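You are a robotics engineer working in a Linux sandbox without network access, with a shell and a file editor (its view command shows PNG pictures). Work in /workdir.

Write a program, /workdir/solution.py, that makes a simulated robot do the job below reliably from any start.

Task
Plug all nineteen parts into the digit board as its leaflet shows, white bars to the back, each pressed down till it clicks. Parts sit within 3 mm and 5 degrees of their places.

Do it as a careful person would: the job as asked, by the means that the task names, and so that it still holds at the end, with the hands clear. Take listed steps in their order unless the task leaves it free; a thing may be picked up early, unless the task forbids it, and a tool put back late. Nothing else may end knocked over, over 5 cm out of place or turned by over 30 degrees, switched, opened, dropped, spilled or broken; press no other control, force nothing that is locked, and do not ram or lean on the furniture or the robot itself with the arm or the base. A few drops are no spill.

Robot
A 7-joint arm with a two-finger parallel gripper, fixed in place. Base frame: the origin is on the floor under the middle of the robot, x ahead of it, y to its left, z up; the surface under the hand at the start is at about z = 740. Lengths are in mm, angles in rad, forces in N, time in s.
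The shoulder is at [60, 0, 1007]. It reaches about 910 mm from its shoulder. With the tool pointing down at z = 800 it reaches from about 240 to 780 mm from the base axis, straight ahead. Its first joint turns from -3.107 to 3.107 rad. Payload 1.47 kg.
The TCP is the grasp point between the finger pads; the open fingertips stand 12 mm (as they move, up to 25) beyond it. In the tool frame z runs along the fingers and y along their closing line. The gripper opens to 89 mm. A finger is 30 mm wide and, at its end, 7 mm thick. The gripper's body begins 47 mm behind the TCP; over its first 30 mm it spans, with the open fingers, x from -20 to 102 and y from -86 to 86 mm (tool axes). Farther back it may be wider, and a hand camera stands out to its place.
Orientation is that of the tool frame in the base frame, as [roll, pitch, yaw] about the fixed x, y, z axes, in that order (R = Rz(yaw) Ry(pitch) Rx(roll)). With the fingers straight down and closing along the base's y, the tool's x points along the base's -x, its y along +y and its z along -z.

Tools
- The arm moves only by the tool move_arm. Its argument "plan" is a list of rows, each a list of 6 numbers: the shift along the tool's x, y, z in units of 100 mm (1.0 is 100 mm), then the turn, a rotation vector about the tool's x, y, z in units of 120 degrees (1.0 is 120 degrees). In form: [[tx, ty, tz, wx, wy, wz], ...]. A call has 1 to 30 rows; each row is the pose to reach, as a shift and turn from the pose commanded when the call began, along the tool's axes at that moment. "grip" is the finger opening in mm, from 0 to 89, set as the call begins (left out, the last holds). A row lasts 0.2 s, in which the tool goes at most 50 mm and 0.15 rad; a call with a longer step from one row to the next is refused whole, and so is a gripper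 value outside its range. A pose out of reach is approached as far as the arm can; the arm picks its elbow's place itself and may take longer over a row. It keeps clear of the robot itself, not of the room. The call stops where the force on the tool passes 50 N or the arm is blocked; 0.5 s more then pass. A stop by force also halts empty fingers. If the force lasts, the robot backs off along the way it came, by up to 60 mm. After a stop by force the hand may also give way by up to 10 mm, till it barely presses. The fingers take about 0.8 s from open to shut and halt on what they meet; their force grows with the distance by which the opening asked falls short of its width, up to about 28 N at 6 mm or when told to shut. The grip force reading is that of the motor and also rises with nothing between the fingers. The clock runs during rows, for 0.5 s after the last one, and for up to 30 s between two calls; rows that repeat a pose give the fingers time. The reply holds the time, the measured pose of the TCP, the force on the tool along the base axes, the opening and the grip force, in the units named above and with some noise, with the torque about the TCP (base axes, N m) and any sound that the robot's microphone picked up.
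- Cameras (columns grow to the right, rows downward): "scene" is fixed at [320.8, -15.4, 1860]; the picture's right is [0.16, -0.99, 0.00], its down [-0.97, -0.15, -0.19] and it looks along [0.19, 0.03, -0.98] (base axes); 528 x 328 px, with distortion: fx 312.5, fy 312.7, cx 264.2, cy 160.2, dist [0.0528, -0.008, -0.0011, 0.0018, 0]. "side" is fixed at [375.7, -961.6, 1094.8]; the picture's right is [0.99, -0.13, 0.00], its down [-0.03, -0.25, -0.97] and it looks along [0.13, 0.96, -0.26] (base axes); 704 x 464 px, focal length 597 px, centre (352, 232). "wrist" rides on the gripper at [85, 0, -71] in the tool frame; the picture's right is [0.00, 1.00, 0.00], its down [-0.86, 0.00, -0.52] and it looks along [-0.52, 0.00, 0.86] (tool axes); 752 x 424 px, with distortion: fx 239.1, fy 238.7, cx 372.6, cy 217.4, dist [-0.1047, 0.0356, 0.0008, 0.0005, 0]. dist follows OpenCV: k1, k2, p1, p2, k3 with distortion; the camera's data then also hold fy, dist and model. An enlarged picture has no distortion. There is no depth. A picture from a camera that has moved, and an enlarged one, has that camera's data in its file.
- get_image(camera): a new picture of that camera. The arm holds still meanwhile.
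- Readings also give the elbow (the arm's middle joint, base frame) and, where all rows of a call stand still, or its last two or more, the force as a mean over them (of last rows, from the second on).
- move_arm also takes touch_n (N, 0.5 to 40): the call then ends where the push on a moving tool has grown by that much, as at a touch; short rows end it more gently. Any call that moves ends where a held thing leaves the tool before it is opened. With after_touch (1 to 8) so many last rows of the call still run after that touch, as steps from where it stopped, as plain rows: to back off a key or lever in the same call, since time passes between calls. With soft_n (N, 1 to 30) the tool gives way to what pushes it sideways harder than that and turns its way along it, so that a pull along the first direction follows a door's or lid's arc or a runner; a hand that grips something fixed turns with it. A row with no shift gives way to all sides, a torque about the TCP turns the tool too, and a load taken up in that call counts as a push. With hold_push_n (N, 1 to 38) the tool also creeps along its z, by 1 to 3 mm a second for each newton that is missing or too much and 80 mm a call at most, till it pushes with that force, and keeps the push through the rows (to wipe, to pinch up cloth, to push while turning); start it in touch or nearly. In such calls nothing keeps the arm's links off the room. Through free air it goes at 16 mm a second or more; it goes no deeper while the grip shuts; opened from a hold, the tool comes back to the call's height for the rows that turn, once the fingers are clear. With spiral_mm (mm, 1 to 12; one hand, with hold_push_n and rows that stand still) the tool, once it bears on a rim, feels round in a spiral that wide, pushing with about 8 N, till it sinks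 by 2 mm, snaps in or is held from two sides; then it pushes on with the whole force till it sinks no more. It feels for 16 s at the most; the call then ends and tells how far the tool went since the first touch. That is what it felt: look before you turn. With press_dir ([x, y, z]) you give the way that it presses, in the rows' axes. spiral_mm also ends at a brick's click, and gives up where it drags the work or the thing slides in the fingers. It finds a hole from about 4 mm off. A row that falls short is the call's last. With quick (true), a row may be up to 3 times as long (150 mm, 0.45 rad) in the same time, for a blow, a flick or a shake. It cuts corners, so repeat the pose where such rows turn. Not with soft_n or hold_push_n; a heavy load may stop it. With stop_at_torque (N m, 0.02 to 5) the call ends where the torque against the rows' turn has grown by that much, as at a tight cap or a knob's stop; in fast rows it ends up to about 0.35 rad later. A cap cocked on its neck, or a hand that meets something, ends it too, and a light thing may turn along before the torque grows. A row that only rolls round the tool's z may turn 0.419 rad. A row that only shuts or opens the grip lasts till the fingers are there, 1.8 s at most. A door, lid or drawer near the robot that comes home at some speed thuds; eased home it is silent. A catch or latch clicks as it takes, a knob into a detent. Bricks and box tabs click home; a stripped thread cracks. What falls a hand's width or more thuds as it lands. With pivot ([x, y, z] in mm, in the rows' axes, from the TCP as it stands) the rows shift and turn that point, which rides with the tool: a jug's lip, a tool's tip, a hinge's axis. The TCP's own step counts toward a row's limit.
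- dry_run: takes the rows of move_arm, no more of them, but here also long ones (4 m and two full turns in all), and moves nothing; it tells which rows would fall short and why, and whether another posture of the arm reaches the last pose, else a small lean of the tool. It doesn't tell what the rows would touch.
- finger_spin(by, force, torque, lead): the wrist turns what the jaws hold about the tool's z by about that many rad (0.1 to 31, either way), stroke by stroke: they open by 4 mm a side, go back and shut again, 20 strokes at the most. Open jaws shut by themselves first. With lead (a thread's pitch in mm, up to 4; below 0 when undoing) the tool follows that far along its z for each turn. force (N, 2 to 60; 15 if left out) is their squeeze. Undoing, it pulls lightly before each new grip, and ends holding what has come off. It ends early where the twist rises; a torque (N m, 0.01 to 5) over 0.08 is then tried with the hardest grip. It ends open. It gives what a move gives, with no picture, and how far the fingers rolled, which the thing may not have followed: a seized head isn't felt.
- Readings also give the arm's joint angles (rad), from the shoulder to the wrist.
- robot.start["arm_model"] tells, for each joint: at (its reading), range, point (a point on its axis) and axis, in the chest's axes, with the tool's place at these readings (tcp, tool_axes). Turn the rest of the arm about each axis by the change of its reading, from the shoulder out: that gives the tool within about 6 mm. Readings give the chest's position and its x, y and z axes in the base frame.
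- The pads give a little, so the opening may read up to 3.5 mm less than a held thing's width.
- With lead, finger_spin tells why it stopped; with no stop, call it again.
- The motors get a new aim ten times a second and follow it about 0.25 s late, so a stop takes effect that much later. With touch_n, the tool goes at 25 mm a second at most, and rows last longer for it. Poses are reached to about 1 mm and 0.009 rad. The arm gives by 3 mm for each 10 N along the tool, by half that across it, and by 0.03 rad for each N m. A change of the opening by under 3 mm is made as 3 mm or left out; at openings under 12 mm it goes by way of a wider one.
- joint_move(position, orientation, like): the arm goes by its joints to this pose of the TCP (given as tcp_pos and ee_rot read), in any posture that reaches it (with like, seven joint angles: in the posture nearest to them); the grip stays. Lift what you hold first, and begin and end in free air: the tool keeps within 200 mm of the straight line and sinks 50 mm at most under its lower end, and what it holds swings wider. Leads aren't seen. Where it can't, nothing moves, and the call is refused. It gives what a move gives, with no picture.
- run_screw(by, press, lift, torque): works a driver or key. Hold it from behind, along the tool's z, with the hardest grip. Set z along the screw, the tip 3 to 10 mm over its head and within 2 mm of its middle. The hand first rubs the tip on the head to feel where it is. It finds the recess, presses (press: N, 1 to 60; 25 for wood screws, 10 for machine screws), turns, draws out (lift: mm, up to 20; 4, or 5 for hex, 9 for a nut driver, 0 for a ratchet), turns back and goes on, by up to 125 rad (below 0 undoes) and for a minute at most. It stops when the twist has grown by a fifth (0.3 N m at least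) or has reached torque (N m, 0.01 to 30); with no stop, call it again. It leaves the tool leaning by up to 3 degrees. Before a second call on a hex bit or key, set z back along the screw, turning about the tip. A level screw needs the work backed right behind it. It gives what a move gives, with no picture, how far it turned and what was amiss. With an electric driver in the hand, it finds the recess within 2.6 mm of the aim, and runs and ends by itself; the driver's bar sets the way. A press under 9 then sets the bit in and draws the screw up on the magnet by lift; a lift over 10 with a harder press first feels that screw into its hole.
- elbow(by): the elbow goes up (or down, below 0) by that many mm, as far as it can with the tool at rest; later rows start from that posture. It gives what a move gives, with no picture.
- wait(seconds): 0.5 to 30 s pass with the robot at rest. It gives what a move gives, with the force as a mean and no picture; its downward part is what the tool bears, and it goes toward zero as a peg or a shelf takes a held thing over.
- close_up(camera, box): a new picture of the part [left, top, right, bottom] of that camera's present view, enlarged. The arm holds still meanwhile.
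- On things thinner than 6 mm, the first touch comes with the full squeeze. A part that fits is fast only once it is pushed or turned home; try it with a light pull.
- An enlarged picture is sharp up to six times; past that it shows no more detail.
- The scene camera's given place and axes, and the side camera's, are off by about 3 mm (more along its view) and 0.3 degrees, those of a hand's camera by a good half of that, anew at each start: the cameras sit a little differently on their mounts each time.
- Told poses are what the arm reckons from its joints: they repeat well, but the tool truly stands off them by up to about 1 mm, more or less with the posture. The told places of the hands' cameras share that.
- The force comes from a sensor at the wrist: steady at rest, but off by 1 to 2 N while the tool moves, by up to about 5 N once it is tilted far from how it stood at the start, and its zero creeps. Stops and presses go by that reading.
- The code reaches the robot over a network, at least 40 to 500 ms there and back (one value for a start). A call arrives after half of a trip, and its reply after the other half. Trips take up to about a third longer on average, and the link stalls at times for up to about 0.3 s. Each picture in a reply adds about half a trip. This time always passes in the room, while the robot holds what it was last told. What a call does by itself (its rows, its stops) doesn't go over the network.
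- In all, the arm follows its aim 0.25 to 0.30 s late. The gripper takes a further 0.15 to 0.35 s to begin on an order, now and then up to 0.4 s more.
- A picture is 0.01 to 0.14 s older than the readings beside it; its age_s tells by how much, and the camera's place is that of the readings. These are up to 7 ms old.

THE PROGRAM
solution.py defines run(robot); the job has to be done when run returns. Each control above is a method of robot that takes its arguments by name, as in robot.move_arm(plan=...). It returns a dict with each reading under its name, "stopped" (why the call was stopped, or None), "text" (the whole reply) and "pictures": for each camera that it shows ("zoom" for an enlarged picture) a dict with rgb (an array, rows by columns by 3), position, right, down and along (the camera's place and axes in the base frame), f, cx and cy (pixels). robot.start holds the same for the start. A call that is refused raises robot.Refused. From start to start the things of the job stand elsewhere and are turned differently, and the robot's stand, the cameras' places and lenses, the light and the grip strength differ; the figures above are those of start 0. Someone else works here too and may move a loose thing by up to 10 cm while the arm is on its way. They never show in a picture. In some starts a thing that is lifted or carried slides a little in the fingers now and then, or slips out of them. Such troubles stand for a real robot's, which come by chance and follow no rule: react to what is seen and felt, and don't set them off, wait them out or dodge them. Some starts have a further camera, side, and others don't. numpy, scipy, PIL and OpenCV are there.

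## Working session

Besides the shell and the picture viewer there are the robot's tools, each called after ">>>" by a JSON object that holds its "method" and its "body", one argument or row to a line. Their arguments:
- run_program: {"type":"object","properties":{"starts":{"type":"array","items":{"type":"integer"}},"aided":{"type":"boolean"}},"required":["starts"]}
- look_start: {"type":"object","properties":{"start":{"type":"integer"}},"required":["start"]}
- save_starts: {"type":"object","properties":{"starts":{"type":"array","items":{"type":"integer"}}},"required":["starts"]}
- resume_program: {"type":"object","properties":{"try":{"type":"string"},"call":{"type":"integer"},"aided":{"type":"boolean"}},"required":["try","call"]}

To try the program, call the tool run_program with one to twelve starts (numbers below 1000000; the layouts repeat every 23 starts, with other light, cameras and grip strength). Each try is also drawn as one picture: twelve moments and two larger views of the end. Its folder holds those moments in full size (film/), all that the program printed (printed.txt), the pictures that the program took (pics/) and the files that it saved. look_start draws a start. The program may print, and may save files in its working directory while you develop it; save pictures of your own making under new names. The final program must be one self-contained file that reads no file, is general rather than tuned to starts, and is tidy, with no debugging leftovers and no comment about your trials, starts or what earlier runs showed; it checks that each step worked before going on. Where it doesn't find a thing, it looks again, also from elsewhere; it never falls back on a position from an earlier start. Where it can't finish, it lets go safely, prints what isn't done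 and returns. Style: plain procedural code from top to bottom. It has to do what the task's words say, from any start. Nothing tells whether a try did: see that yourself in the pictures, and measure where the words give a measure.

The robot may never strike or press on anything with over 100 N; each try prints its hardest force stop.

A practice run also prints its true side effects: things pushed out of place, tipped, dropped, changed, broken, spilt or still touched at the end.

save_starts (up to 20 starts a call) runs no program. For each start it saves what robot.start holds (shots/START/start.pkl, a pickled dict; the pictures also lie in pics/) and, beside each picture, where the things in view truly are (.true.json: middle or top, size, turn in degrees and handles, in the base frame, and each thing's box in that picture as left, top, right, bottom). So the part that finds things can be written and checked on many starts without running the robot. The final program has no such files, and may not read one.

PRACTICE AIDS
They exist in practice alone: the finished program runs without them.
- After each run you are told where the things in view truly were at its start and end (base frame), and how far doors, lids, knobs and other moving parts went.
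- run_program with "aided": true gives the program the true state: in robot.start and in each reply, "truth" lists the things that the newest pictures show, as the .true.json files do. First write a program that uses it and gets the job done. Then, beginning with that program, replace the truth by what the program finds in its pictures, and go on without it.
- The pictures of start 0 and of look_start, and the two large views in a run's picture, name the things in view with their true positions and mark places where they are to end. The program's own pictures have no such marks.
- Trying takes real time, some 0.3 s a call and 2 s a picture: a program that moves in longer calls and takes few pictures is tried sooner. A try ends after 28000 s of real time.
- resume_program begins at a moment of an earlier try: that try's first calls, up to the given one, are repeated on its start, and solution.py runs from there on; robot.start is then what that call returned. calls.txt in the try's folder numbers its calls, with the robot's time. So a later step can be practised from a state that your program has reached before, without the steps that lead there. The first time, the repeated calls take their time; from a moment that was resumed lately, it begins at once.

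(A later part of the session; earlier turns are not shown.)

>>> {"method": "run_program", "body": {
  "starts": [115,117,118,121,124,126,127,129,130,131,134],
  "aided": false
}}

```text
start 115: the program ran to its end; ended at 1486 s after 762 calls; force stops 0; side effects: none; picture: runs/039_start115/film.png
truly, at the start (base frame, mm): decoder block middle [803.0, 309.0, 760.0], turned -164.0 degrees; display block middle [651.0, -377.0, 760.0], turned -4.0 degrees; beige resistor block middle [439.0, 148.0, 748.0], turned -7.0 degrees; beige resistor block middle [392.0, -80.0, 747.0], turned 48.0 degrees; beige resistor block middle [443.0, -148.0, 747.0], turned -79.0 degrees; beige resistor block middle [734.0, -348.0, 747.0], turned -162.0 degrees; beige resistor block middle [723.0, -145.0, 751.0], turned 100.0 degrees; beige resistor block middle [549.0, -173.0, 761.0], turned -90.0 degrees; beige resistor block middle [369.0, -155.0, 747.0], turned 25.0 degrees; green button block middle [372.0, 37.0, 749.0], turned -165.0 degrees; blue resistor block middle [435.0, 5.0, 747.0], turned -120.0 degrees; green button block middle [720.0, 129.0, 749.0], turned 6.0 degrees; blue resistor block middle [720.0, 180.0, 747.0], turned -160.0 degrees; green button block middle [359.0, 164.0, 749.0], turned -152.0 degrees; blue resistor block middle [737.0, 63.0, 747.0], turned -132.0 degrees; green button block middle [816.0, -278.0, 749.0], turned -91.0 degrees
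truly, at the end (base frame, mm): decoder block middle [590.0, 32.0, 771.0], turned -90.0 degrees; display block middle [590.0, -108.0, 771.0], turned -90.0 degrees; beige resistor block middle [674.0, -36.0, 769.0], turned 90.0 degrees; beige resistor block middle [590.0, -36.0, 769.0], turned 90.0 degrees; beige resistor block middle [618.0, -36.0, 769.0], turned 90.0 degrees; beige resistor block middle [534.0, -36.0, 769.0], turned 90.0 degrees; beige resistor block middle [646.0, -36.0, 769.0], turned 90.0 degrees; beige resistor block middle [506.0, -36.0, 769.0], turned 90.0 degrees; beige resistor block middle [562.0, -36.0, 769.0], turned 89.0 degrees; green button block middle [653.0, 94.0, 770.0], turned 91.0 degrees; blue resistor block middle [569.0, 148.0, 769.0], turned 90.0 degrees; green button block middle [527.0, 94.0, 770.0], turned 89.0 degrees; blue resistor block middle [527.0, 148.0, 769.0], turned 90.0 degrees; green button block middle [611.0, 94.0, 770.0], turned 90.0 degrees; blue resistor block middle [611.0, 148.0, 769.0], turned 90.0 degrees; green button block middle [569.0, 94.0, 770.0], turned 90.0 degrees

start 117: the program ran to its end; ended at 1583 s after 868 calls; force stops 0; side effects: none; picture: runs/039_start117/film.png
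truly, at the start (base frame, mm): decoder block middle [760.0, 178.0, 763.0], turned -81.0 degrees; display block middle [682.0, -466.0, 760.0], turned 53.0 degrees; beige resistor block middle [368.0, -49.0, 747.0], turned 49.0 degrees; beige resistor block middle [374.0, -130.0, 747.0], turned 8.0 degrees; beige resistor block middle [737.0, -59.0, 747.0], turned -2.0 degrees; beige resistor block middle [720.0, -255.0, 747.0], turned -9.0 degrees; beige resistor block middle [309.0, -289.0, 747.0], turned -74.0 degrees; beige resistor block middle [377.0, -373.0, 747.0], turned 126.0 degrees; beige resistor block middle [805.0, -366.0, 747.0], turned -29.0 degrees; green button block middle [356.0, 235.0, 749.0], turned 54.0 degrees; blue resistor block middle [415.0, 169.0, 747.0], turned -115.0 degrees; green button block middle [333.0, 69.0, 749.0], turned -6.0 degrees; blue resistor block middle [400.0, 17.0, 747.0], turned 78.0 degrees; green button block middle [389.0, 98.0, 749.0], turned 81.0 degrees; blue resistor block middle [723.0, 72.0, 747.0], turned 179.0 degrees; green button block middle [599.0, -443.0, 749.0], turned 8.0 degrees
truly, at the end (base frame, mm): decoder block middle [590.0, -68.0, 771.0], turned -90.0 degrees; display block middle [590.0, -208.0, 771.0], turned -90.0 degrees; beige resistor block middle [562.0, -136.0, 769.0], turned 90.0 degrees; beige resistor block middle [646.0, -136.0, 769.0], turned 89.0 degrees; beige resistor block middle [674.0, -136.0, 769.0], turned 90.0 degrees; beige resistor block middle [534.0, -136.0, 769.0], turned 90.0 degrees; beige resistor block middle [618.0, -136.0, 769.0], turned 91.0 degrees; beige resistor block middle [590.0, -136.0, 769.0], turned 89.0 degrees; beige resistor block middle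 [506.0, -136.0, 769.0], turned 90.0 degrees; green button block middle [611.0, -6.0, 770.0], turned 90.0 degrees; blue resistor block middle [653.0, 48.0, 769.0], turned 90.0 degrees; green button block middle [653.0, -6.0, 770.0], turned 90.0 degrees; blue resistor block middle [569.0, 48.0, 769.0], turned 90.0 degrees; green button block middle [527.0, -6.0, 770.0], turned 90.0 degrees; blue resistor block middle [527.0, 48.0, 769.0], turned 90.0 degrees; green button block middle [569.0, -6.0, 770.0], turned 90.0 degrees
Trying again with the display part: the part slipped.
Trying again with the display part: the part isn't where it was.
Trying again with the decoder part: the part slipped.

start 118: the program ran to its end; ended at 1594 s after 929 calls; force stops 0; side effects: none; picture: runs/039_start118/film.png
truly, at the start (base frame, mm): decoder block middle [680.0, 167.0, 766.0], turned -90.0 degrees; display block middle [442.0, -488.0, 760.0], turned 72.0 degrees; beige resistor block middle [435.0, 268.0, 747.0], turned -85.0 degrees; beige resistor block middle [313.0, -313.0, 747.0], turned 115.0 degrees; beige resistor block middle [360.0, -168.0, 747.0], turned 60.0 degrees; beige resistor block middle [436.0, -420.0, 747.0], turned 1.0 degrees; beige resistor block middle [439.0, -209.0, 747.0], turned -2.0 degrees; beige resistor block middle [765.0, -417.0, 747.0], turned 179.0 degrees; beige resistor block middle [647.0, -464.0, 747.0], turned -163.0 degrees; green button block middle [382.0, -4.0, 749.0], turned -179.0 degrees; blue resistor block middle [410.0, 90.0, 747.0], turned -57.0 degrees; green button block middle [758.0, 164.0, 749.0], turned 94.0 degrees; blue resistor block middle [658.0, 272.0, 747.0], turned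 -25.0 degrees; green button block middle [743.0, 72.0, 749.0], turned -13.0 degrees; blue resistor block middle [735.0, -122.0, 747.0], turned 38.0 degrees; green button block middle [417.0, -128.0, 749.0], turned -171.0 degrees
truly, at the end (base frame, mm): decoder block middle [590.0, -68.0, 771.0], turned -90.0 degrees; display block middle [590.0, -208.0, 771.0], turned -90.0 degrees; beige resistor block middle [646.0, -136.0, 769.0], turned 90.0 degrees; beige resistor block middle [618.0, -136.0, 769.0], turned 90.0 degrees; beige resistor block middle [506.0, -136.0, 769.0], turned 90.0 degrees; beige resistor block middle [562.0, -136.0, 769.0], turned 90.0 degrees; beige resistor block middle [674.0, -136.0, 769.0], turned 90.0 degrees; beige resistor block middle [534.0, -136.0, 769.0], turned -90.0 degrees; beige resistor block middle [590.0, -136.0, 769.0], turned 90.0 degrees; green button block middle [611.0, -6.0, 770.0], turned 90.0 degrees; blue resistor block middle [527.0, 48.0, 769.0], turned 90.0 degrees; green button block middle [569.0, -6.0, 770.0], turned 91.0 degrees; blue resistor block middle [653.0, 48.0, 769.0], turned 89.0 degrees; green button block middle [527.0, -6.0, 770.0], turned -90.0 degrees; blue resistor block middle [611.0, 48.0, 769.0], turned 90.0 degrees; green button block middle [653.0, -6.0, 770.0], turned 90.0 degrees
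Trying again with the display part: the part slipped.
Trying again with the beige part: the part slipped.
Trying again with the blue part: the part slipped.

start 121: the program ran to its end; ended at 1344 s after 816 calls; force stops 0; side effects: none; picture: runs/039_start121/film.png
truly, at the start (base frame, mm): decoder block middle [408.0, 174.0, 760.0], turned -144.0 degrees; display block middle [751.0, -273.0, 760.0], turned -2.0 degrees; beige resistor block middle [339.0, 327.0, 747.0], turned -69.0 degrees; beige resistor block middle [371.0, -264.0, 747.0], turned -128.0 degrees; beige resistor block middle [621.0, -273.0, 747.0], turned -113.0 degrees; beige resistor block middle [470.0, -273.0, 747.0], turned -115.0 degrees; beige resistor block middle [351.0, 49.0, 747.0], turned -128.0 degrees; beige resistor block middle [541.0, -261.0, 747.0], turned 19.0 degrees; beige resistor block middle [822.0, -210.0, 747.0], turned -124.0 degrees; green button block middle [799.0, 395.0, 749.0], turned -32.0 degrees; blue resistor block middle [480.0, 466.0, 747.0], turned 78.0 degrees; green button block middle [486.0, 293.0, 754.0], turned 0.0 degrees; blue resistor block middle [579.0, 453.0, 747.0], turned 138.0 degrees; green button block middle [399.0, 305.0, 749.0], turned -163.0 degrees; blue resistor block middle [591.0, 494.0, 747.0], turned 16.0 degrees; green button block middle [730.0, 23.0, 749.0], turned -61.0 degrees
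truly, at the end (base frame, mm): decoder block middle [590.0, 132.0, 771.0], turned -90.0 degrees; display block middle [590.0, -8.0, 771.0], turned -90.0 degrees; beige resistor block middle [674.0, 64.0, 769.0], turned 90.0 degrees; beige resistor block middle [534.0, 64.0, 769.0], turned 90.0 degrees; beige resistor block middle [506.0, 64.0, 769.0], turned 91.0 degrees; beige resistor block middle [562.0, 64.0, 769.0], turned 90.0 degrees; beige resistor block middle [618.0, 64.0, 769.0], turned 90.0 degrees; beige resistor block middle [590.0, 64.0, 769.0], turned 90.0 degrees; beige resistor block middle [646.0, 64.0, 769.0], turned 90.0 degrees; green button block middle [611.0, 194.0, 770.0], turned 91.0 degrees; blue resistor block middle [527.0, 248.0, 769.0], turned 90.0 degrees; green button block middle [569.0, 194.0, 770.0], turned 90.0 degrees; blue resistor block middle [611.0, 248.0, 769.0], turned 90.0 degrees; green button block middle [653.0, 194.0, 770.0], turned 90.0 degrees; blue resistor block middle [653.0, 248.0, 769.0], turned 90.0 degrees; green button block middle [527.0, 194.0, 770.0], turned 90.0 degrees

start 124: the program ran to its end; ended at 1197 s after 748 calls; force stops 0; side effects: none; picture: runs/039_start124/film.png
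truly, at the start (base frame, mm): decoder block middle [680.0, 367.0, 766.0], turned -90.0 degrees; display block middle [656.0, -227.0, 764.0], turned -137.0 degrees; beige resistor block middle [486.0, 469.0, 747.0], turned 16.0 degrees; beige resistor block middle [398.0, -190.0, 747.0], turned -47.0 degrees; beige resistor block middle [297.0, 87.0, 747.0], turned 46.0 degrees; beige resistor block middle [683.0, -278.0, 747.0], turned 171.0 degrees; beige resistor block middle [732.0, 18.0, 747.0], turned -130.0 degrees; beige resistor block middle [491.0, -301.0, 747.0], turned -99.0 degrees; beige resistor block middle [823.0, -182.0, 747.0], turned -120.0 degrees; green button block middle [633.0, 292.0, 753.0], turned 0.0 degrees; blue resistor block middle [598.0, 459.0, 747.0], turned 135.0 degrees; green button block middle [384.0, 219.0, 749.0], turned -139.0 degrees; blue resistor block middle [309.0, 270.0, 747.0], turned 119.0 degrees; green button block middle [796.0, 394.0, 749.0], turned 116.0 degrees; blue resistor block middle [374.0, 399.0, 747.0], turned 78.0 degrees; green button block middle [440.0, 51.0, 749.0], turned 61.0 degrees
truly, at the end (base frame, mm): decoder block middle [590.0, 132.0, 771.0], turned -90.0 degrees; display block middle [590.0, -8.0, 771.0], turned -90.0 degrees; beige resistor block middle [674.0, 64.0, 769.0], turned 90.0 degrees; beige resistor block middle [646.0, 64.0, 769.0], turned 90.0 degrees; beige resistor block middle [590.0, 64.0, 769.0], turned 90.0 degrees; beige resistor block middle [618.0, 64.0, 769.0], turned 90.0 degrees; beige resistor block middle [506.0, 64.0, 769.0], turned 90.0 degrees; beige resistor block middle [562.0, 64.0, 769.0], turned 90.0 degrees; beige resistor block middle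 [534.0, 64.0, 769.0], turned 90.0 degrees; green button block middle [569.0, 194.0, 770.0], turned -90.0 degrees; blue resistor block middle [527.0, 248.0, 769.0], turned 90.0 degrees; green button block middle [653.0, 194.0, 770.0], turned 90.0 degrees; blue resistor block middle [611.0, 248.0, 769.0], turned 90.0 degrees; green button block middle [611.0, 194.0, 770.0], turned 90.0 degrees; blue resistor block middle [569.0, 248.0, 769.0], turned 90.0 degrees; green button block middle [527.0, 194.0, 770.0], turned 90.0 degrees

start 126: the program ran to its end; ended at 1529 s after 877 calls; force stops 0; side effects: none; picture: runs/039_start126/film.png
truly, at the start (base frame, mm): decoder block middle [298.0, 208.0, 760.0], turned 140.0 degrees; display block middle [842.0, -324.0, 760.0], turned 156.0 degrees; beige resistor block middle [400.0, 107.0, 747.0], turned 73.0 degrees; beige resistor block middle [329.0, -68.0, 747.0], turned -65.0 degrees; beige resistor block middle [738.0, -151.0, 747.0], turned 125.0 degrees; beige resistor block middle [688.0, -346.0, 747.0], turned 145.0 degrees; beige resistor block middle [397.0, -143.0, 747.0], turned -127.0 degrees; beige resistor block middle [419.0, -23.0, 747.0], turned 47.0 degrees; beige resistor block middle [259.0, -194.0, 747.0], turned -143.0 degrees; green button block middle [328.0, 72.0, 749.0], turned 168.0 degrees; blue resistor block middle [459.0, 146.0, 752.0], turned -175.0 degrees; green button block middle [749.0, 340.0, 749.0], turned -14.0 degrees; blue resistor block middle [780.0, 270.0, 747.0], turned 129.0 degrees; green button block middle [567.0, 203.0, 749.0], turned 84.0 degrees; blue resistor block middle [600.0, 381.0, 747.0], turned 103.0 degrees; green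 button block middle [748.0, -223.0, 749.0], turned 177.0 degrees
truly, at the end (base frame, mm): decoder block middle [590.0, 32.0, 771.0], turned -90.0 degrees; display block middle [590.0, -108.0, 771.0], turned -90.0 degrees; beige resistor block middle [534.0, -36.0, 769.0], turned 90.0 degrees; beige resistor block middle [590.0, -36.0, 769.0], turned 91.0 degrees; beige resistor block middle [506.0, -36.0, 769.0], turned 90.0 degrees; beige resistor block middle [618.0, -36.0, 769.0], turned 90.0 degrees; beige resistor block middle [646.0, -36.0, 769.0], turned 90.0 degrees; beige resistor block middle [674.0, -36.0, 769.0], turned 91.0 degrees; beige resistor block middle [562.0, -36.0, 769.0], turned 90.0 degrees; green button block middle [653.0, 94.0, 770.0], turned 90.0 degrees; blue resistor block middle [569.0, 148.0, 769.0], turned 90.0 degrees; green button block middle [569.0, 94.0, 770.0], turned 90.0 degrees; blue resistor block middle [527.0, 148.0, 769.0], turned 90.0 degrees; green button block middle [611.0, 94.0, 770.0], turned 90.0 degrees; blue resistor block middle [611.0, 148.0, 769.0], turned 90.0 degrees; green button block middle [527.0, 94.0, 770.0], turned 90.0 degrees
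Trying again with the beige part: the part isn't where it was.

start 127: the program ran to its end; ended at 1216 s after 718 calls; force stops 0; side effects: none; picture: runs/039_start127/film.png
truly, at the start (base frame, mm): decoder block middle [554.0, 368.0, 760.0], turned 19.0 degrees; display block middle [824.0, -332.0, 760.0], turned 147.0 degrees; beige resistor block middle [729.0, 96.0, 747.0], turned -111.0 degrees; beige resistor block middle [291.0, -176.0, 747.0], turned 144.0 degrees; beige resistor block middle [680.0, -352.0, 747.0], turned 96.0 degrees; beige resistor block middle [338.0, -251.0, 747.0], turned -27.0 degrees; beige resistor block middle [373.0, -127.0, 747.0], turned 51.0 degrees; beige resistor block middle [595.0, -357.0, 747.0], turned -22.0 degrees; beige resistor block middle [740.0, -108.0, 747.0], turned -49.0 degrees; green button block middle [374.0, 44.0, 749.0], turned 1.0 degrees; blue resistor block middle [431.0, 96.0, 747.0], turned 38.0 degrees; green button block middle [738.0, 193.0, 749.0], turned -17.0 degrees; blue resistor block middle [649.0, 372.0, 747.0], turned -81.0 degrees; green button block middle [739.0, 20.0, 749.0], turned 35.0 degrees; blue resistor block middle [314.0, 173.0, 747.0], turned 124.0 degrees; green button block middle [474.0, -382.0, 749.0], turned -124.0 degrees
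truly, at the end (base frame, mm): decoder block middle [590.0, 32.0, 771.0], turned -90.0 degrees; display block middle [590.0, -108.0, 771.0], turned -90.0 degrees; beige resistor block middle [506.0, -36.0, 769.0], turned 90.0 degrees; beige resistor block middle [534.0, -36.0, 769.0], turned 91.0 degrees; beige resistor block middle [590.0, -36.0, 769.0], turned 91.0 degrees; beige resistor block middle [674.0, -36.0, 769.0], turned 90.0 degrees; beige resistor block middle [618.0, -36.0, 769.0], turned 90.0 degrees; beige resistor block middle [562.0, -36.0, 769.0], turned 90.0 degrees; beige resistor block middle [646.0, -36.0, 769.0], turned 90.0 degrees; green button block middle [653.0, 94.0, 770.0], turned 90.0 degrees; blue resistor block middle [569.0, 148.0, 769.0], turned 90.0 degrees; green button block middle [569.0, 94.0, 770.0], turned 91.0 degrees; blue resistor block middle [527.0, 148.0, 769.0], turned 90.0 degrees; green button block middle [611.0, 94.0, 770.0], turned 90.0 degrees; blue resistor block middle [611.0, 148.0, 769.0], turned 90.0 degrees; green button block middle [527.0, 94.0, 770.0], turned 90.0 degrees

start 129: the program ran to its end; ended at 1621 s after 824 calls; force stops 0; side effects: none; picture: runs/039_start129/film.png
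truly, at the start (base frame, mm): decoder block middle [849.0, 195.0, 760.0], turned -41.0 degrees; display block middle [378.0, -83.0, 760.0], turned -148.0 degrees; beige resistor block middle [490.0, 263.0, 747.0], turned 76.0 degrees; beige resistor block middle [405.0, -193.0, 747.0], turned -3.0 degrees; beige resistor block middle [428.0, -303.0, 747.0], turned 148.0 degrees; beige resistor block middle [442.0, -486.0, 747.0], turned -141.0 degrees; beige resistor block middle [281.0, -344.0, 747.0], turned -105.0 degrees; beige resistor block middle [480.0, -495.0, 747.0], turned -68.0 degrees; beige resistor block middle [728.0, 13.0, 747.0], turned -46.0 degrees; green button block middle [563.0, 273.0, 749.0], turned 58.0 degrees; blue resistor block middle [641.0, 275.0, 747.0], turned 120.0 degrees; green button block middle [451.0, -67.0, 749.0], turned 173.0 degrees; blue resistor block middle [448.0, 54.0, 749.0], turned -76.0 degrees; green button block middle [773.0, 172.0, 749.0], turned -12.0 degrees; blue resistor block middle [285.0, 44.0, 747.0], turned 136.0 degrees; green button block middle [733.0, -212.0, 751.0], turned 72.0 degrees
truly, at the end (base frame, mm): decoder block middle [590.0, -68.0, 771.0], turned -90.0 degrees; display block middle [590.0, -208.0, 771.0], turned -90.0 degrees; beige resistor block middle [674.0, -136.0, 769.0], turned 90.0 degrees; beige resistor block middle [646.0, -136.0, 769.0], turned -89.0 degrees; beige resistor block middle [562.0, -136.0, 769.0], turned 90.0 degrees; beige resistor block middle [534.0, -136.0, 769.0], turned 90.0 degrees; beige resistor block middle [618.0, -136.0, 769.0], turned 90.0 degrees; beige resistor block middle [590.0, -136.0, 769.0], turned 90.0 degrees; beige resistor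 block middle [506.0, -136.0, 769.0], turned 90.0 degrees; green button block middle [527.0, -6.0, 770.0], turned 90.0 degrees; blue resistor block middle [569.0, 48.0, 769.0], turned 89.0 degrees; green button block middle [653.0, -6.0, 770.0], turned 90.0 degrees; blue resistor block middle [527.0, 48.0, 769.0], turned 90.0 degrees; green button block middle [611.0, -6.0, 770.0], turned 92.0 degrees; blue resistor block middle [653.0, 48.0, 769.0], turned 90.0 degrees; green button block middle [569.0, -6.0, 770.0], turned 91.0 degrees

start 130: the program ran to its end; ended at 1676 s after 851 calls; force stops 0; side effects: none; picture: runs/039_start130/film.png
truly, at the start (base frame, mm): decoder block middle [374.0, 82.0, 760.0], turned 8.0 degrees; display block middle [730.0, -382.0, 761.0], turned 39.0 degrees; beige resistor block middle [382.0, -27.0, 747.0], turned -40.0 degrees; beige resistor block middle [405.0, -126.0, 747.0], turned -89.0 degrees; beige resistor block middle [390.0, -409.0, 747.0], turned 72.0 degrees; beige resistor block middle [505.0, -435.0, 747.0], turned 124.0 degrees; beige resistor block middle [400.0, -335.0, 747.0], turned -133.0 degrees; beige resistor block middle [821.0, -297.0, 747.0], turned 10.0 degrees; beige resistor block middle [304.0, -153.0, 747.0], turned -139.0 degrees; green button block middle [773.0, 211.0, 749.0], turned -21.0 degrees; blue resistor block middle [764.0, 296.0, 747.0], turned 102.0 degrees; green button block middle [307.0, 117.0, 749.0], turned 113.0 degrees; blue resistor block middle [626.0, 300.0, 747.0], turned 100.0 degrees; green button block middle [532.0, 307.0, 749.0], turned 178.0 degrees; blue resistor block middle [413.0, 174.0, 747.0], turned 100.0 degrees;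 green button block middle [523.0, -222.0, 762.0], turned 94.0 degrees
truly, at the end (base frame, mm): decoder block middle [590.0, -18.0, 771.0], turned -90.0 degrees; display block middle [590.0, -158.0, 771.0], turned -90.0 degrees; beige resistor block middle [674.0, -86.0, 769.0], turned 90.0 degrees; beige resistor block middle [534.0, -86.0, 769.0], turned 90.0 degrees; beige resistor block middle [590.0, -86.0, 769.0], turned 90.0 degrees; beige resistor block middle [646.0, -86.0, 769.0], turned 90.0 degrees; beige resistor block middle [562.0, -86.0, 769.0], turned 89.0 degrees; beige resistor block middle [506.0, -86.0, 769.0], turned 90.0 degrees; beige resistor block middle [618.0, -86.0, 769.0], turned 90.0 degrees; green button block middle [569.0, 44.0, 770.0], turned 90.0 degrees; blue resistor block middle [569.0, 98.0, 769.0], turned 90.0 degrees; green button block middle [527.0, 44.0, 770.0], turned 90.0 degrees; blue resistor block middle [611.0, 98.0, 769.0], turned 91.0 degrees; green button block middle [611.0, 44.0, 770.0], turned 90.0 degrees; blue resistor block middle [527.0, 98.0, 769.0], turned 89.0 degrees; green button block middle [653.0, 44.0, 770.0], turned -90.0 degrees
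Trying again with the green part: the part isn't where it was.

start 131: the program ran to its end; ended at 1783 s after 893 calls; force stops 0; side effects: none; picture: runs/039_start131/film.png
truly, at the start (base frame, mm): decoder block middle [315.0, -45.0, 760.0], turned 14.0 degrees; display block middle [580.0, -514.0, 760.0], turned -5.0 degrees; beige resistor block middle [392.0, -19.0, 747.0], turned 54.0 degrees; beige resistor block middle [756.0, -498.0, 747.0], turned -7.0 degrees; beige resistor block middle [413.0, -327.0, 747.0], turned 164.0 degrees; beige resistor block middle [815.0, -432.0, 747.0], turned -104.0 degrees; beige resistor block middle [416.0, -431.0, 747.0], turned 40.0 degrees; beige resistor block middle [733.0, -283.0, 747.0], turned 72.0 degrees; beige resistor block middle [452.0, -246.0, 747.0], turned 8.0 degrees; green button block middle [363.0, 47.0, 749.0], turned 1.0 degrees; blue resistor block middle [648.0, 215.0, 747.0], turned -81.0 degrees; green button block middle [458.0, -78.0, 749.0], turned -156.0 degrees; blue resistor block middle [403.0, 119.0, 747.0], turned 22.0 degrees; green button block middle [731.0, -63.0, 749.0], turned -39.0 degrees; blue resistor block middle [357.0, -129.0, 747.0], turned -37.0 degrees; green button block middle [674.0, -503.0, 749.0], turned 63.0 degrees
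truly, at the end (base frame, mm): decoder block middle [590.0, -118.0, 771.0], turned -90.0 degrees; display block middle [590.0, -258.0, 771.0], turned -90.0 degrees; beige resistor block middle [646.0, -186.0, 769.0], turned 90.0 degrees; beige resistor block middle [590.0, -186.0, 769.0], turned 90.0 degrees; beige resistor block middle [674.0, -186.0, 769.0], turned 90.0 degrees; beige resistor block middle [618.0, -186.0, 769.0], turned 91.0 degrees; beige resistor block middle [506.0, -186.0, 769.0], turned 90.0 degrees; beige resistor block middle [562.0, -186.0, 769.0], turned 90.0 degrees; beige resistor block middle [534.0, -186.0, 769.0], turned 89.0 degrees; green button block middle [527.0, -56.0, 770.0], turned 90.0 degrees; blue resistor block middle [611.0, -2.0, 769.0], turned 92.0 degrees; green button block middle [569.0, -56.0, 770.0], turned 90.0 degrees; blue resistor block middle [527.0, -2.0, 769.0], turned 90.0 degrees; green button block middle [653.0, -56.0, 770.0], turned 90.0 degrees; blue resistor block middle [653.0, -2.0, 769.0], turned 90.0 degrees; green button block middle [611.0, -56.0, 770.0], turned 90.0 degrees
Trying again with the green part: the part isn't where it was.

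start 134: the program ran to its end; ended at 2022 s after 962 calls; force stops 0; side effects: none; picture: runs/039_start134/film.png
truly, at the start (base frame, mm): decoder block middle [390.0, 111.0, 760.0], turned -175.0 degrees; display block middle [727.0, -351.0, 760.0], turned 143.0 degrees; beige resistor block middle [754.0, 306.0, 747.0], turned 104.0 degrees; beige resistor block middle [491.0, -340.0, 747.0], turned 96.0 degrees; beige resistor block middle [425.0, -68.0, 747.0], turned -90.0 degrees; beige resistor block middle [394.0, -280.0, 747.0], turned 23.0 degrees; beige resistor block middle [344.0, -130.0, 747.0], turned -147.0 degrees; beige resistor block middle [733.0, -9.0, 747.0], turned 59.0 degrees; beige resistor block middle [786.0, -252.0, 747.0], turned -105.0 degrees; green button block middle [610.0, 375.0, 749.0], turned -158.0 degrees; blue resistor block middle [402.0, -9.0, 747.0], turned 68.0 degrees; green button block middle [792.0, 336.0, 749.0], turned 104.0 degrees; blue resistor block middle [652.0, 204.0, 747.0], turned 73.0 degrees; green button block middle [741.0, 193.0, 749.0], turned -27.0 degrees; blue resistor block middle [499.0, 368.0, 747.0], turned 109.0 degrees; green button block middle [557.0, -172.0, 757.0], turned -152.0 degrees
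truly, at the end (base frame, mm): decoder block middle [590.0, 32.0, 771.0], turned -90.0 degrees; display block middle [590.0, -108.0, 771.0], turned -90.0 degrees; beige resistor block middle [590.0, -36.0, 769.0], turned 90.0 degrees; beige resistor block middle [562.0, -36.0, 769.0], turned 90.0 degrees; beige resistor block middle [506.0, -36.0, 769.0], turned 91.0 degrees; beige resistor block middle [674.0, -36.0, 769.0], turned 91.0 degrees; beige resistor block middle [618.0, -36.0, 769.0], turned 90.0 degrees; beige resistor block middle [534.0, -36.0, 769.0], turned 90.0 degrees; beige resistor block middle [646.0, -36.0, 769.0], turned 91.0 degrees; green button block middle [527.0, 94.0, 770.0], turned 90.0 degrees; blue resistor block middle [569.0, 148.0, 769.0], turned 90.0 degrees; green button block middle [569.0, 94.0, 770.0], turned 90.0 degrees; blue resistor block middle [653.0, 148.0, 769.0], turned 90.0 degrees; green button block middle [611.0, 94.0, 770.0], turned 90.0 degrees; blue resistor block middle [527.0, 148.0, 769.0], turned 90.0 degrees; green button block middle [653.0, 94.0, 770.0], turned -90.0 degrees
Trying again with the beige part: the part isn't where it was.
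Trying again with the green part: the part slipped.
Trying again with the red part: the part slipped.
```

```bash
cd /workdir && ls runs/039_start118 runs/039_start118/film && python3 -c "
from PIL import Image
import glob
for f in sorted(glob.glob('runs/039_start118/film/*'))+['runs/039_start118/film.png']:
    try: print(f, Image.open(f).size)
    except Exception as e: print(f,'-')
"; ls runs/039_start118/pics | tail -8; ls dev | head -100
```

```text
runs/039_start118:
calls.txt
film
film.png
pics
printed.txt
solution.py

runs/039_start118/film:
00_0s.png
01_41s.png
02_108s.png
03_181s.png
04_255s.png
05_357s.png
06_560s.png
07_771s.png
08_1000s.png
09_1173s.png
10_1376s.png
11_1594s.png
runs/039_start118/film/00_0s.png (640, 400)
runs/039_start118/film/01_41s.png (640, 400)
runs/039_start118/film/02_108s.png (640, 400)
runs/039_start118/film/03_181s.png (640, 400)
runs/039_start118/film/04_255s.png (640, 400)
runs/039_start118/film/05_357s.png (640, 400)
runs/039_start118/film/06_560s.png (640, 400)
runs/039_start118/film/07_771s.png (640, 400)
runs/039_start118/film/08_1000s.png (640, 400)
runs/039_start118/film/09_1173s.png (640, 400)
runs/039_start118/film/10_1376s.png (640, 400)
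runs/039_start118/film/11_1594s.png (640, 400)
runs/039_start118/film.png (1280, 1000)
967_zoom.json
967_zoom.png
970_zoom.json
970_zoom.png
984_zoom.json
984_zoom.png
986_zoom.json
986_zoom.png
a1.py
a2.py
a3.py
a4.py
a5.py
a6.py
a7.py
a8.py
atcalls.py
b1.py
b2.py
b3.py
b5.py
base.py
build.sh
c1.py
c2.py
c3.py
c4.py
c5.py
c6.py
c7.py
data.py
debug.py
e1.py
e2.py
e3.py
e4.py
e5.py
ed.py
ends.py
extra.py
g1.py
g2.py
h1.py
h10.py
h2.py
h3.py
h4.py
h5.py
h6.py
h7.py
h8.py
h9.py
k1.py
k2.py
lib.py
lib_old.py
log.py
m1.py
m1_old.py
m2.py
mont.py
p1.py
p2.py
p3.py
p4.py
p5.py
p6.py
p7.py
p8.py
p9.py
r1.py
s1.py
seq.py
sing.py
solution_028.py
solution_031.py
solution_034.py
src_018
src_022
src_023
src_023b
src_025
src_027
src_027pre
src_031
src_034
t.py
truth.py
v1.py
v2.py
v3.py
v4.py
v5.py
v6.py
watch.sh
x1.py
x2.py
x3.py
x4.py
```

View /workdir/runs/039_start118/film.png

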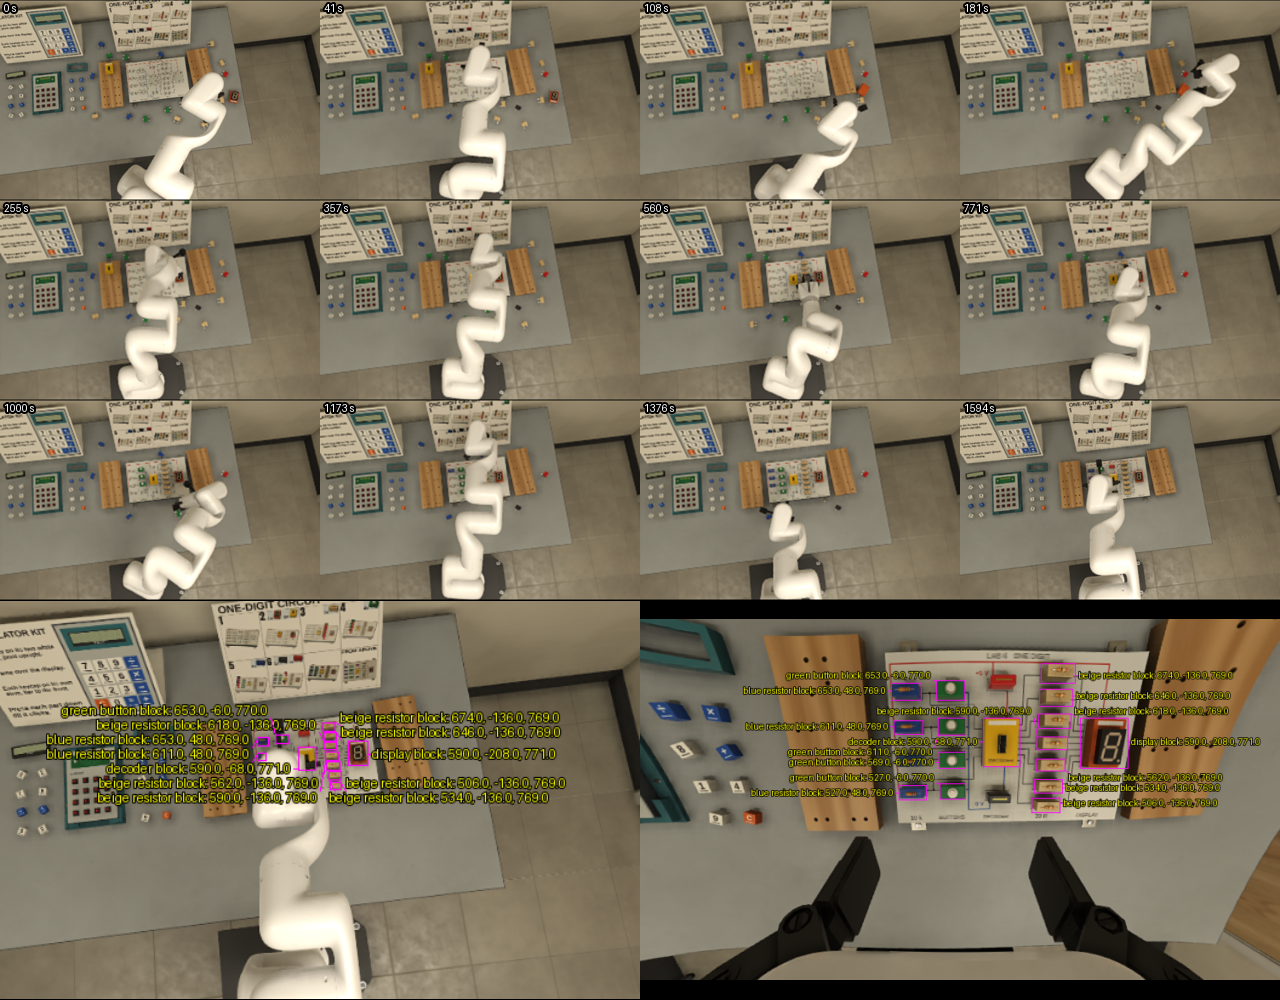

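```bash
cd /workdir && cat dev/ends.py; sed -n 1700,1767p solution.py
```

```text
import sys,glob,cv2,numpy as np
rows=[]
for r in sys.argv[1:]:
    Z=sorted(glob.glob(f'/workdir/runs/{r}/pics/*zoom.png'),key=lambda f:int(f.split('/')[-1].split('_')[0]))
    im=cv2.imread(Z[-1]); im=(255*(im/255)**.7).astype(np.uint8); im=cv2.resize(im,(752,424),interpolation=cv2.INTER_AREA)
    cv2.putText(im,r,(5,18),0,.6,(0,255,255),2); rows.append(im)
while len(rows)%2: rows.append(0*rows[0])
cv2.imwrite('/tmp/ends.png',np.vstack([np.hstack(rows[i:i+2]) for i in range(0,len(rows),2)]))
        lay_down(move.goal)
    return move.plugs


def fill_place(kind, seat):
    """Finds a part of this kind, plugs it in and presses it home; tells whether that worked."""
    seats, surveys, bench.tried = seats_of(kind, seat), 0, []
    for _ in range(30):
        try:
            if bench.stale or next_part(kind) is None:
                surveys += 1
                if surveys > 5:
                    break
                survey()
            candidate = next_part(kind)
            part = candidate and inspect(candidate)
            if part is None or part.quality < LIKELY - 0.1:
                forget(part)
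                bench.stale = candidate is None or (over_board(candidate.middle, 0) and candidate.quality > LIKELY)
                continue
            seen = part.kind == kind and any(is_over(part.frame, one, 2) for one in seats)
            seen = seen and len(part.failures) % 3 < 2
            if seen or advance(part, seats if part.kind == kind else []):
                forget(part)
                standing = new_part(kind, seat, SURE, part.failures * seen + [np.eye(4)] * seen)
                bench.parts.append(standing)
                press_home(kind, seat, seen)
                forget(standing)
                bench.plugged.append((kind, seat))
                return True
        except Setback as setback:
            print(f"Trying again with the {kind} part: {setback}.")
            make_safe()
    return False


def check_board():
    """Looks at the board from above, and strikes off the parts that aren't where they were plugged in."""
    set_grip(89)
    views = [view for y in (-80, 80) for view in look(carry(bench.board, (0, y, 0)), 280, 215, from_above)]
    for entry in list(bench.plugged):
        kind, seat = entry
        near = facing(views, carry(seat, body_middle(kind)), [], most=1)
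        if near and agreement(kind, seat, near)[0] + edge_support(kind, seat, near) < 0.5:
            bench.plugged, bench.stale = [other for other in bench.plugged if other is not entry], True


def places_left():
    seats = [(kind, bench.board @ pose(position=(x, y, 0))) for kind, x, y in PLACES]
    return [(kind, seat) for kind, seat in seats if not any(np.allclose(seat, frame) for _, frame in bench.plugged)]


def run(robot):
    vars(bench).update(table=TABLE_GUESS, leaflets=[], racks=[], plugged=[], parts=[], clutter=[], stale=True)
    learn_arm(robot)
    views = find_board()
    if not views:
        print("Not done: the digit board wasn't found, so nothing is plugged in.")
        return
    survey(views)
    for _ in range(2):
        for kind, seat in places_left():
            fill_place(kind, seat)
        check_board()
        if not places_left():
            break
    for kind, seat in places_left():
        print(f"Not done: the {kind} part at {seat[:2, 3].round()}.")
```

```bash
cd /workdir && python3 dev/ends.py 039_start115 039_start117 039_start118 039_start121 039_start124 039_start126 && cp /tmp/ends.png /tmp/ends_a.png && python3 dev/ends.py 039_start127 039_start129 039_start130 039_start131 039_start134 && cp /tmp/ends.png /tmp/ends_b.png; for d in runs/039_*; do echo $d clicks=$(grep -ci click $d/calls.txt) $(cmp $d/solution.py solution.py && echo samefile); done; grep -h "Not done" runs/039_*/printed.txt runs/034_*/printed.txt; for d in runs/034_* runs/039_*; do echo "$d slips=$(grep -c slipped $d/printed.txt) moved=$(grep -c "where it was" $d/printed.txt) other=$(grep -vE "slipped|where it was" $d/printed.txt | grep -c .)"; done
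```

```text
runs/039_start115 clicks=0 samefile
runs/039_start117 clicks=0 samefile
runs/039_start118 clicks=0 samefile
runs/039_start121 clicks=0 samefile
runs/039_start124 clicks=0 samefile
runs/039_start126 clicks=0 samefile
runs/039_start127 clicks=0 samefile
runs/039_start129 clicks=0 samefile
runs/039_start130 clicks=0 samefile
runs/039_start131 clicks=0 samefile
runs/039_start134 clicks=0 samefile
runs/034_start100 slips=1 moved=0 other=0
runs/034_start102 slips=0 moved=0 other=0
runs/034_start105 slips=1 moved=1 other=0
runs/034_start109 slips=0 moved=0 other=0
runs/034_start110 slips=0 moved=1 other=0
runs/034_start112 slips=0 moved=0 other=0
runs/034_start113 slips=0 moved=1 other=0
runs/034_start114 slips=2 moved=1 other=0
runs/034_start93 slips=0 moved=0 other=0
runs/034_start96 slips=0 moved=0 other=0
runs/034_start97 slips=2 moved=0 other=2
runs/034_start99 slips=0 moved=1 other=1
runs/039_start115 slips=0 moved=0 other=0
runs/039_start117 slips=2 moved=1 other=0
runs/039_start118 slips=3 moved=0 other=0
runs/039_start121 slips=0 moved=0 other=0
runs/039_start124 slips=0 moved=0 other=0
runs/039_start126 slips=0 moved=1 other=0
runs/039_start127 slips=0 moved=0 other=0
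runs/039_start129 slips=0 moved=0 other=0
runs/039_start130 slips=0 moved=1 other=0
runs/039_start131 slips=0 moved=1 other=0
runs/039_start134 slips=2 moved=1 other=0
```

View /tmp/ends_a.png

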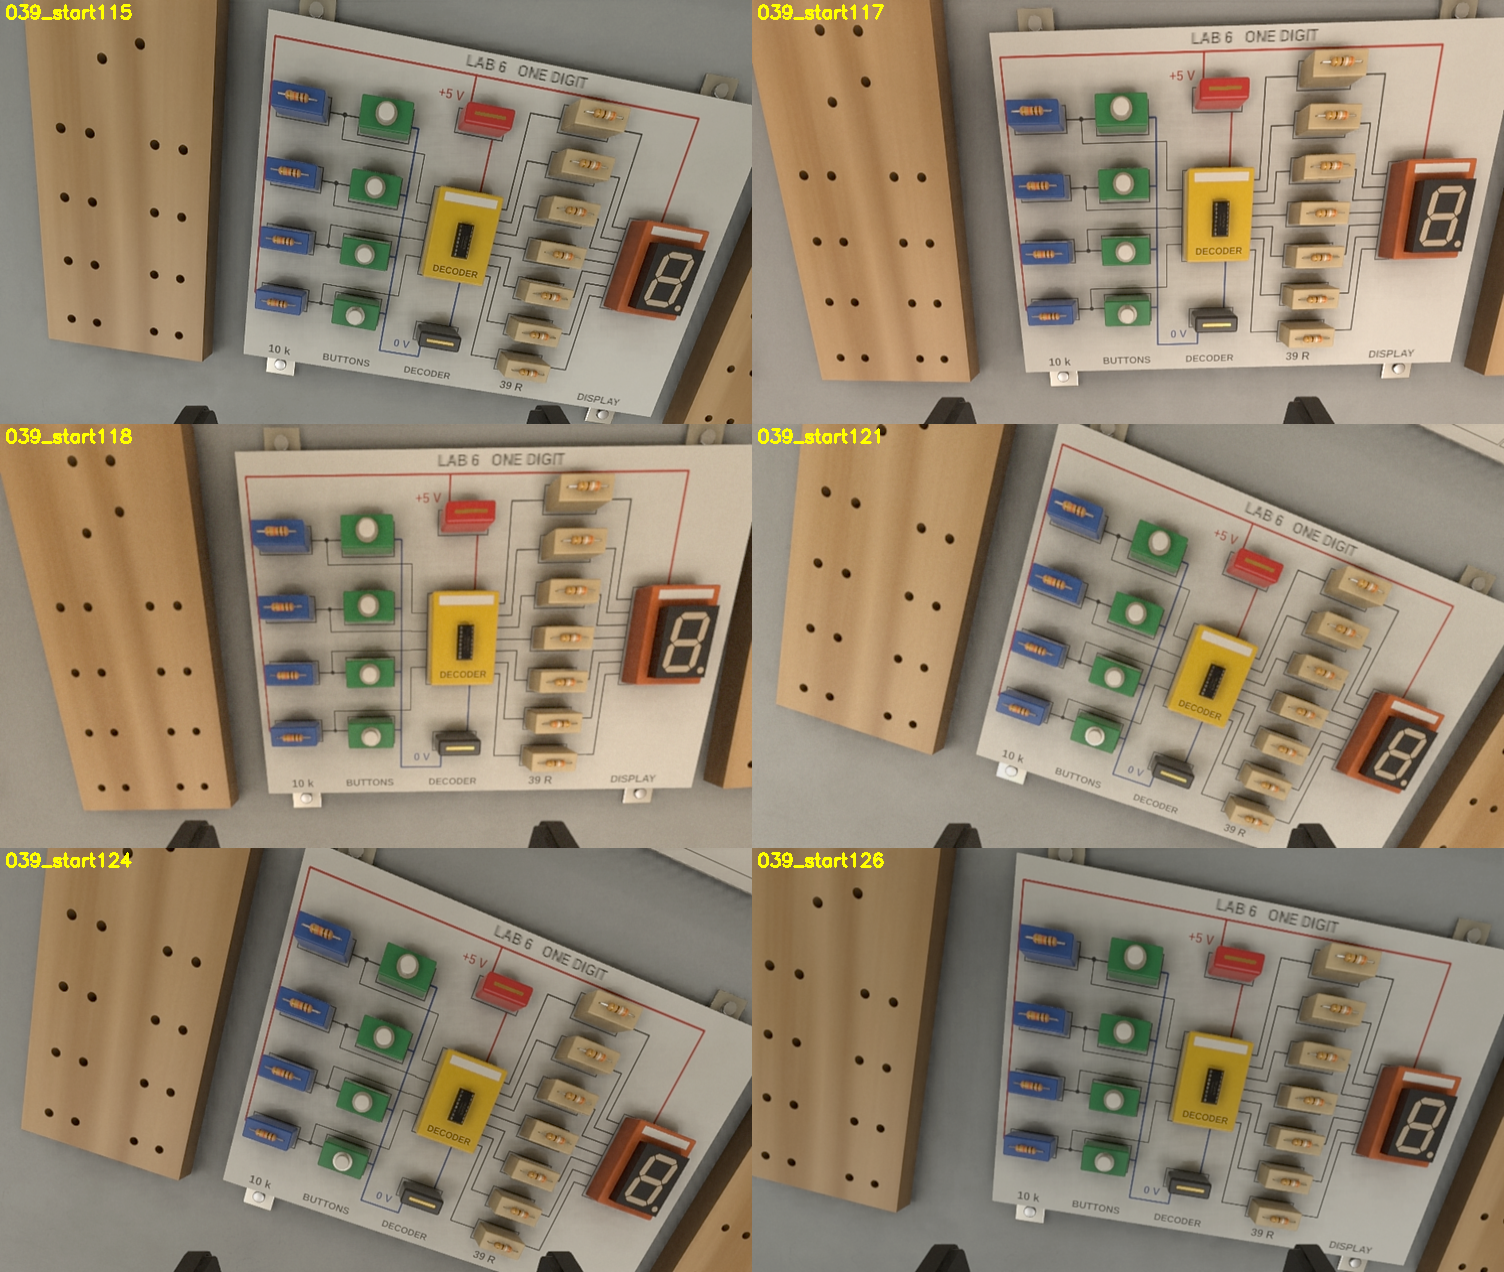

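View /tmp/ends_b.png

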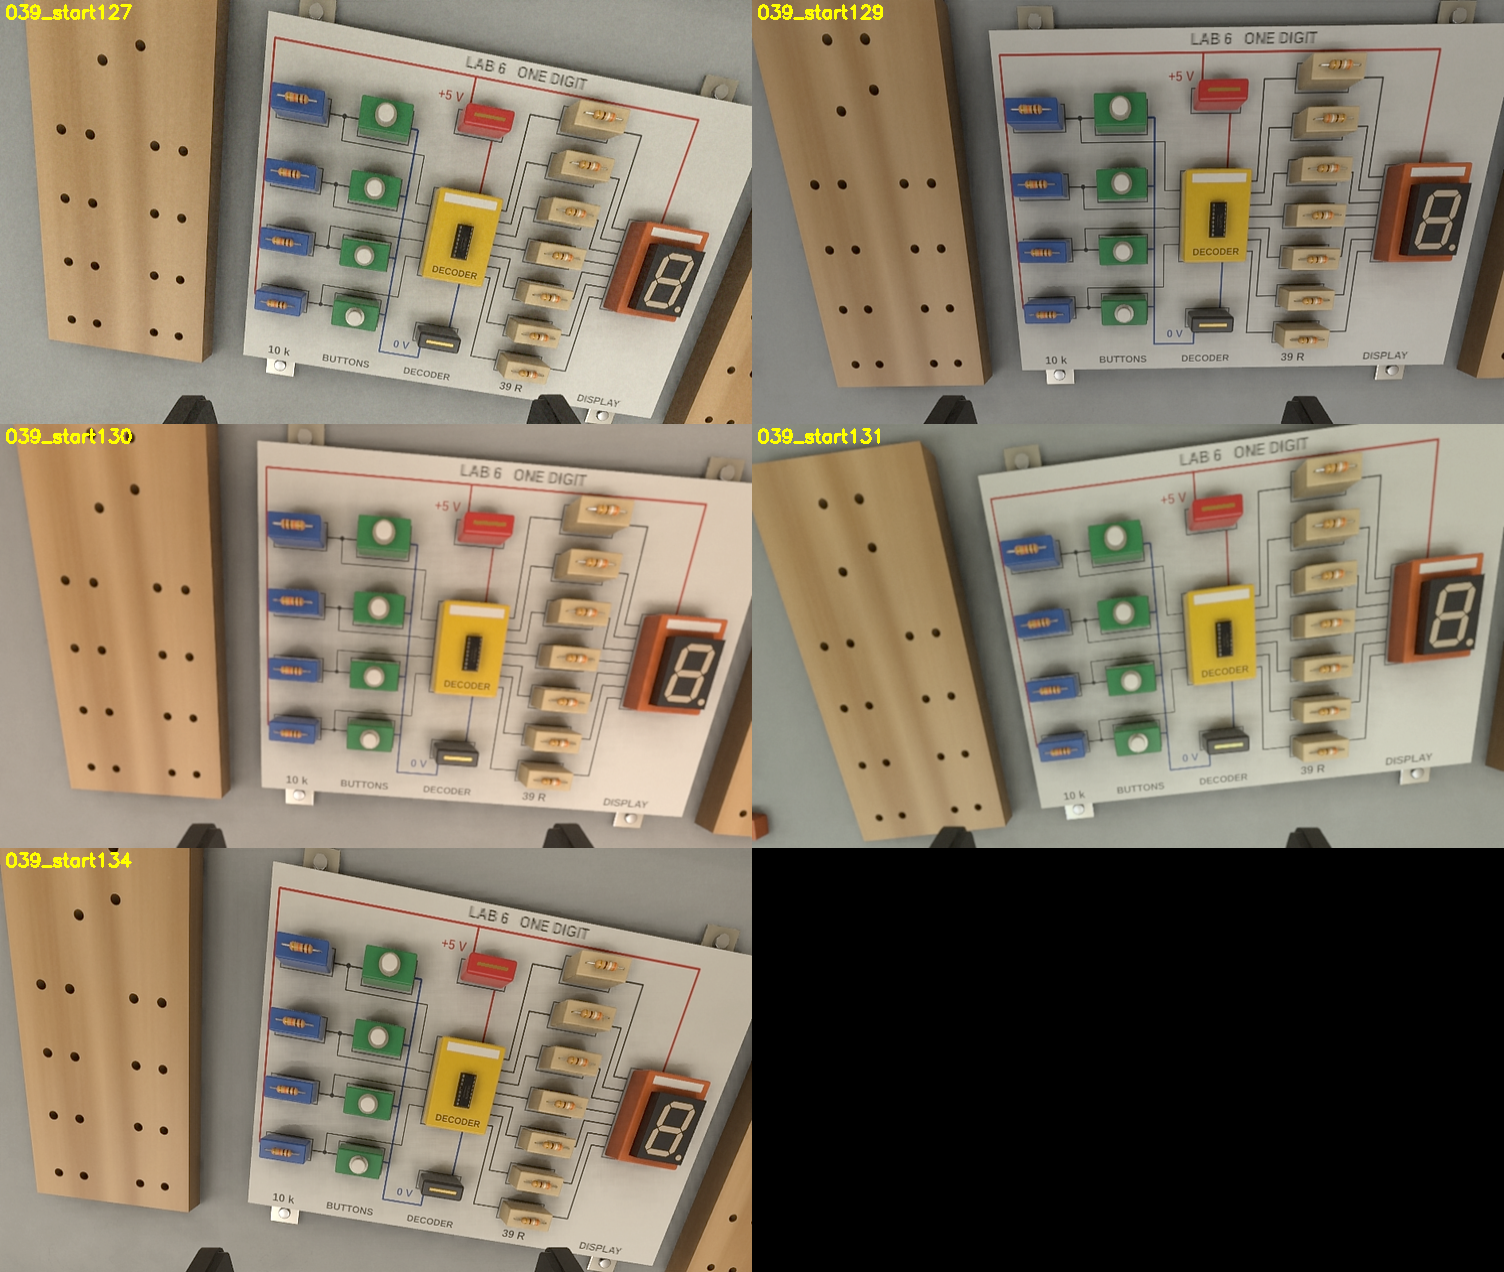

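```bash
cd /workdir && head -5 runs/039_start115/calls.txt; grep -n -i "click" solution.py; sed -n "$(grep -n '^def press_home' solution.py | cut -d: -f1),+48p" solution.py; cat runs/034_start99/printed.txt runs/034_start97/printed.txt; cmp solution.py dev/solution_034.py && echo final-unchanged
```

```text
1 4.0 s joint_move
2 4.3 s close_up
3 7.0 s joint_move
4 7.3 s close_up
5 10.2 s joint_move
1613:    """Presses a part down with the fingertips, on either side of its resistor, button or chip, till it clicks.
1615:    A part that was seen standing in its sockets may have clicked before. Fingers that spread let the hand sink lower.
1626:        clicked, proud = "snap" in heard or "click" in heard, arm.pose[2, 3] - seated[2, 3]
1627:        home = (clicked and -6 < proud < 2.2) or (seen and force > 30 and -3 < proud < 1.5)
1632:        raise Setback("the part didn't click home")
def press_home(kind, seat, seen):
    """Presses a part down with the fingertips, on either side of its resistor, button or chip, till it clicks.

    A part that was seen standing in its sockets may have clicked before. Fingers that spread let the hand sink lower.
    """
    top = KINDS[kind][0][2] + (KINDS[kind][2][3] if kind == "display" else 0)
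    seated = seat @ pose(DOWN, (0, 0, top + finger_tip(20)))
    rise()
    set_grip(20)
    travel(shifted(seated, 15 * UP))
    glide(shifted(seated, -4 * UP), 2, touch_n=2.5)
    home = False
    for force in (25, 34) if -2 < arm.pose[2, 3] - seated[2, 3] < 11 else ():
        heard = push_down(force, soft_n=3)
        clicked, proud = "snap" in heard or "click" in heard, arm.pose[2, 3] - seated[2, 3]
        home = (clicked and -6 < proud < 2.2) or (seen and force > 30 and -3 < proud < 1.5)
        if home:
            break
    ease_off(50 * UP)
    if not home:
        raise Setback("the part didn't click home")


def set_down():
    """Lowers the held part till it touches, lets go, and notes where it lies."""
    held = arm.held
    drop = carry(arm.aim, moving_points())[:, 2].min() - bench.table
    glide(shifted(arm.aim, -drop * UP), 3, touch_n=3)
    bench.parts.append(new_part(held.kind, arm.pose @ held.frame, SURE, held.failures))
    let_go()


def lay_down(goal):
    """Puts the held part on the free table."""
    (tool,), _ = releasing(goal[None], arm.held.frame, round(arm.held.width))
    travel(shifted(tool, 14 * UP))
    set_down()


def make_safe():
    """After a setback: puts down what the fingers still hold, on the free table if it can, and lifts the hand clear."""
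    for attempt in range(6):
        try:
            rise(20)
            held = arm.held
            if not held:
                return
            part = new_part(held.kind, arm.pose @ held.frame, SURE, held.failures + [arm.pose] * attempt)
            grasp = SimpleNamespace(held=held.frame, width=round(held.width), cost=0, pluggable=False)
Trying again with the beige part: a swing was stopped.
While clearing the hand: the hand didn't get where it was sent.
Trying again with the display part: a pose is out of reach.
Trying again with the beige part: the part sits too badly in the fingers.
Trying again with the green part: the part slipped.
Trying again with the green part: the part slipped.
final-unchanged
```

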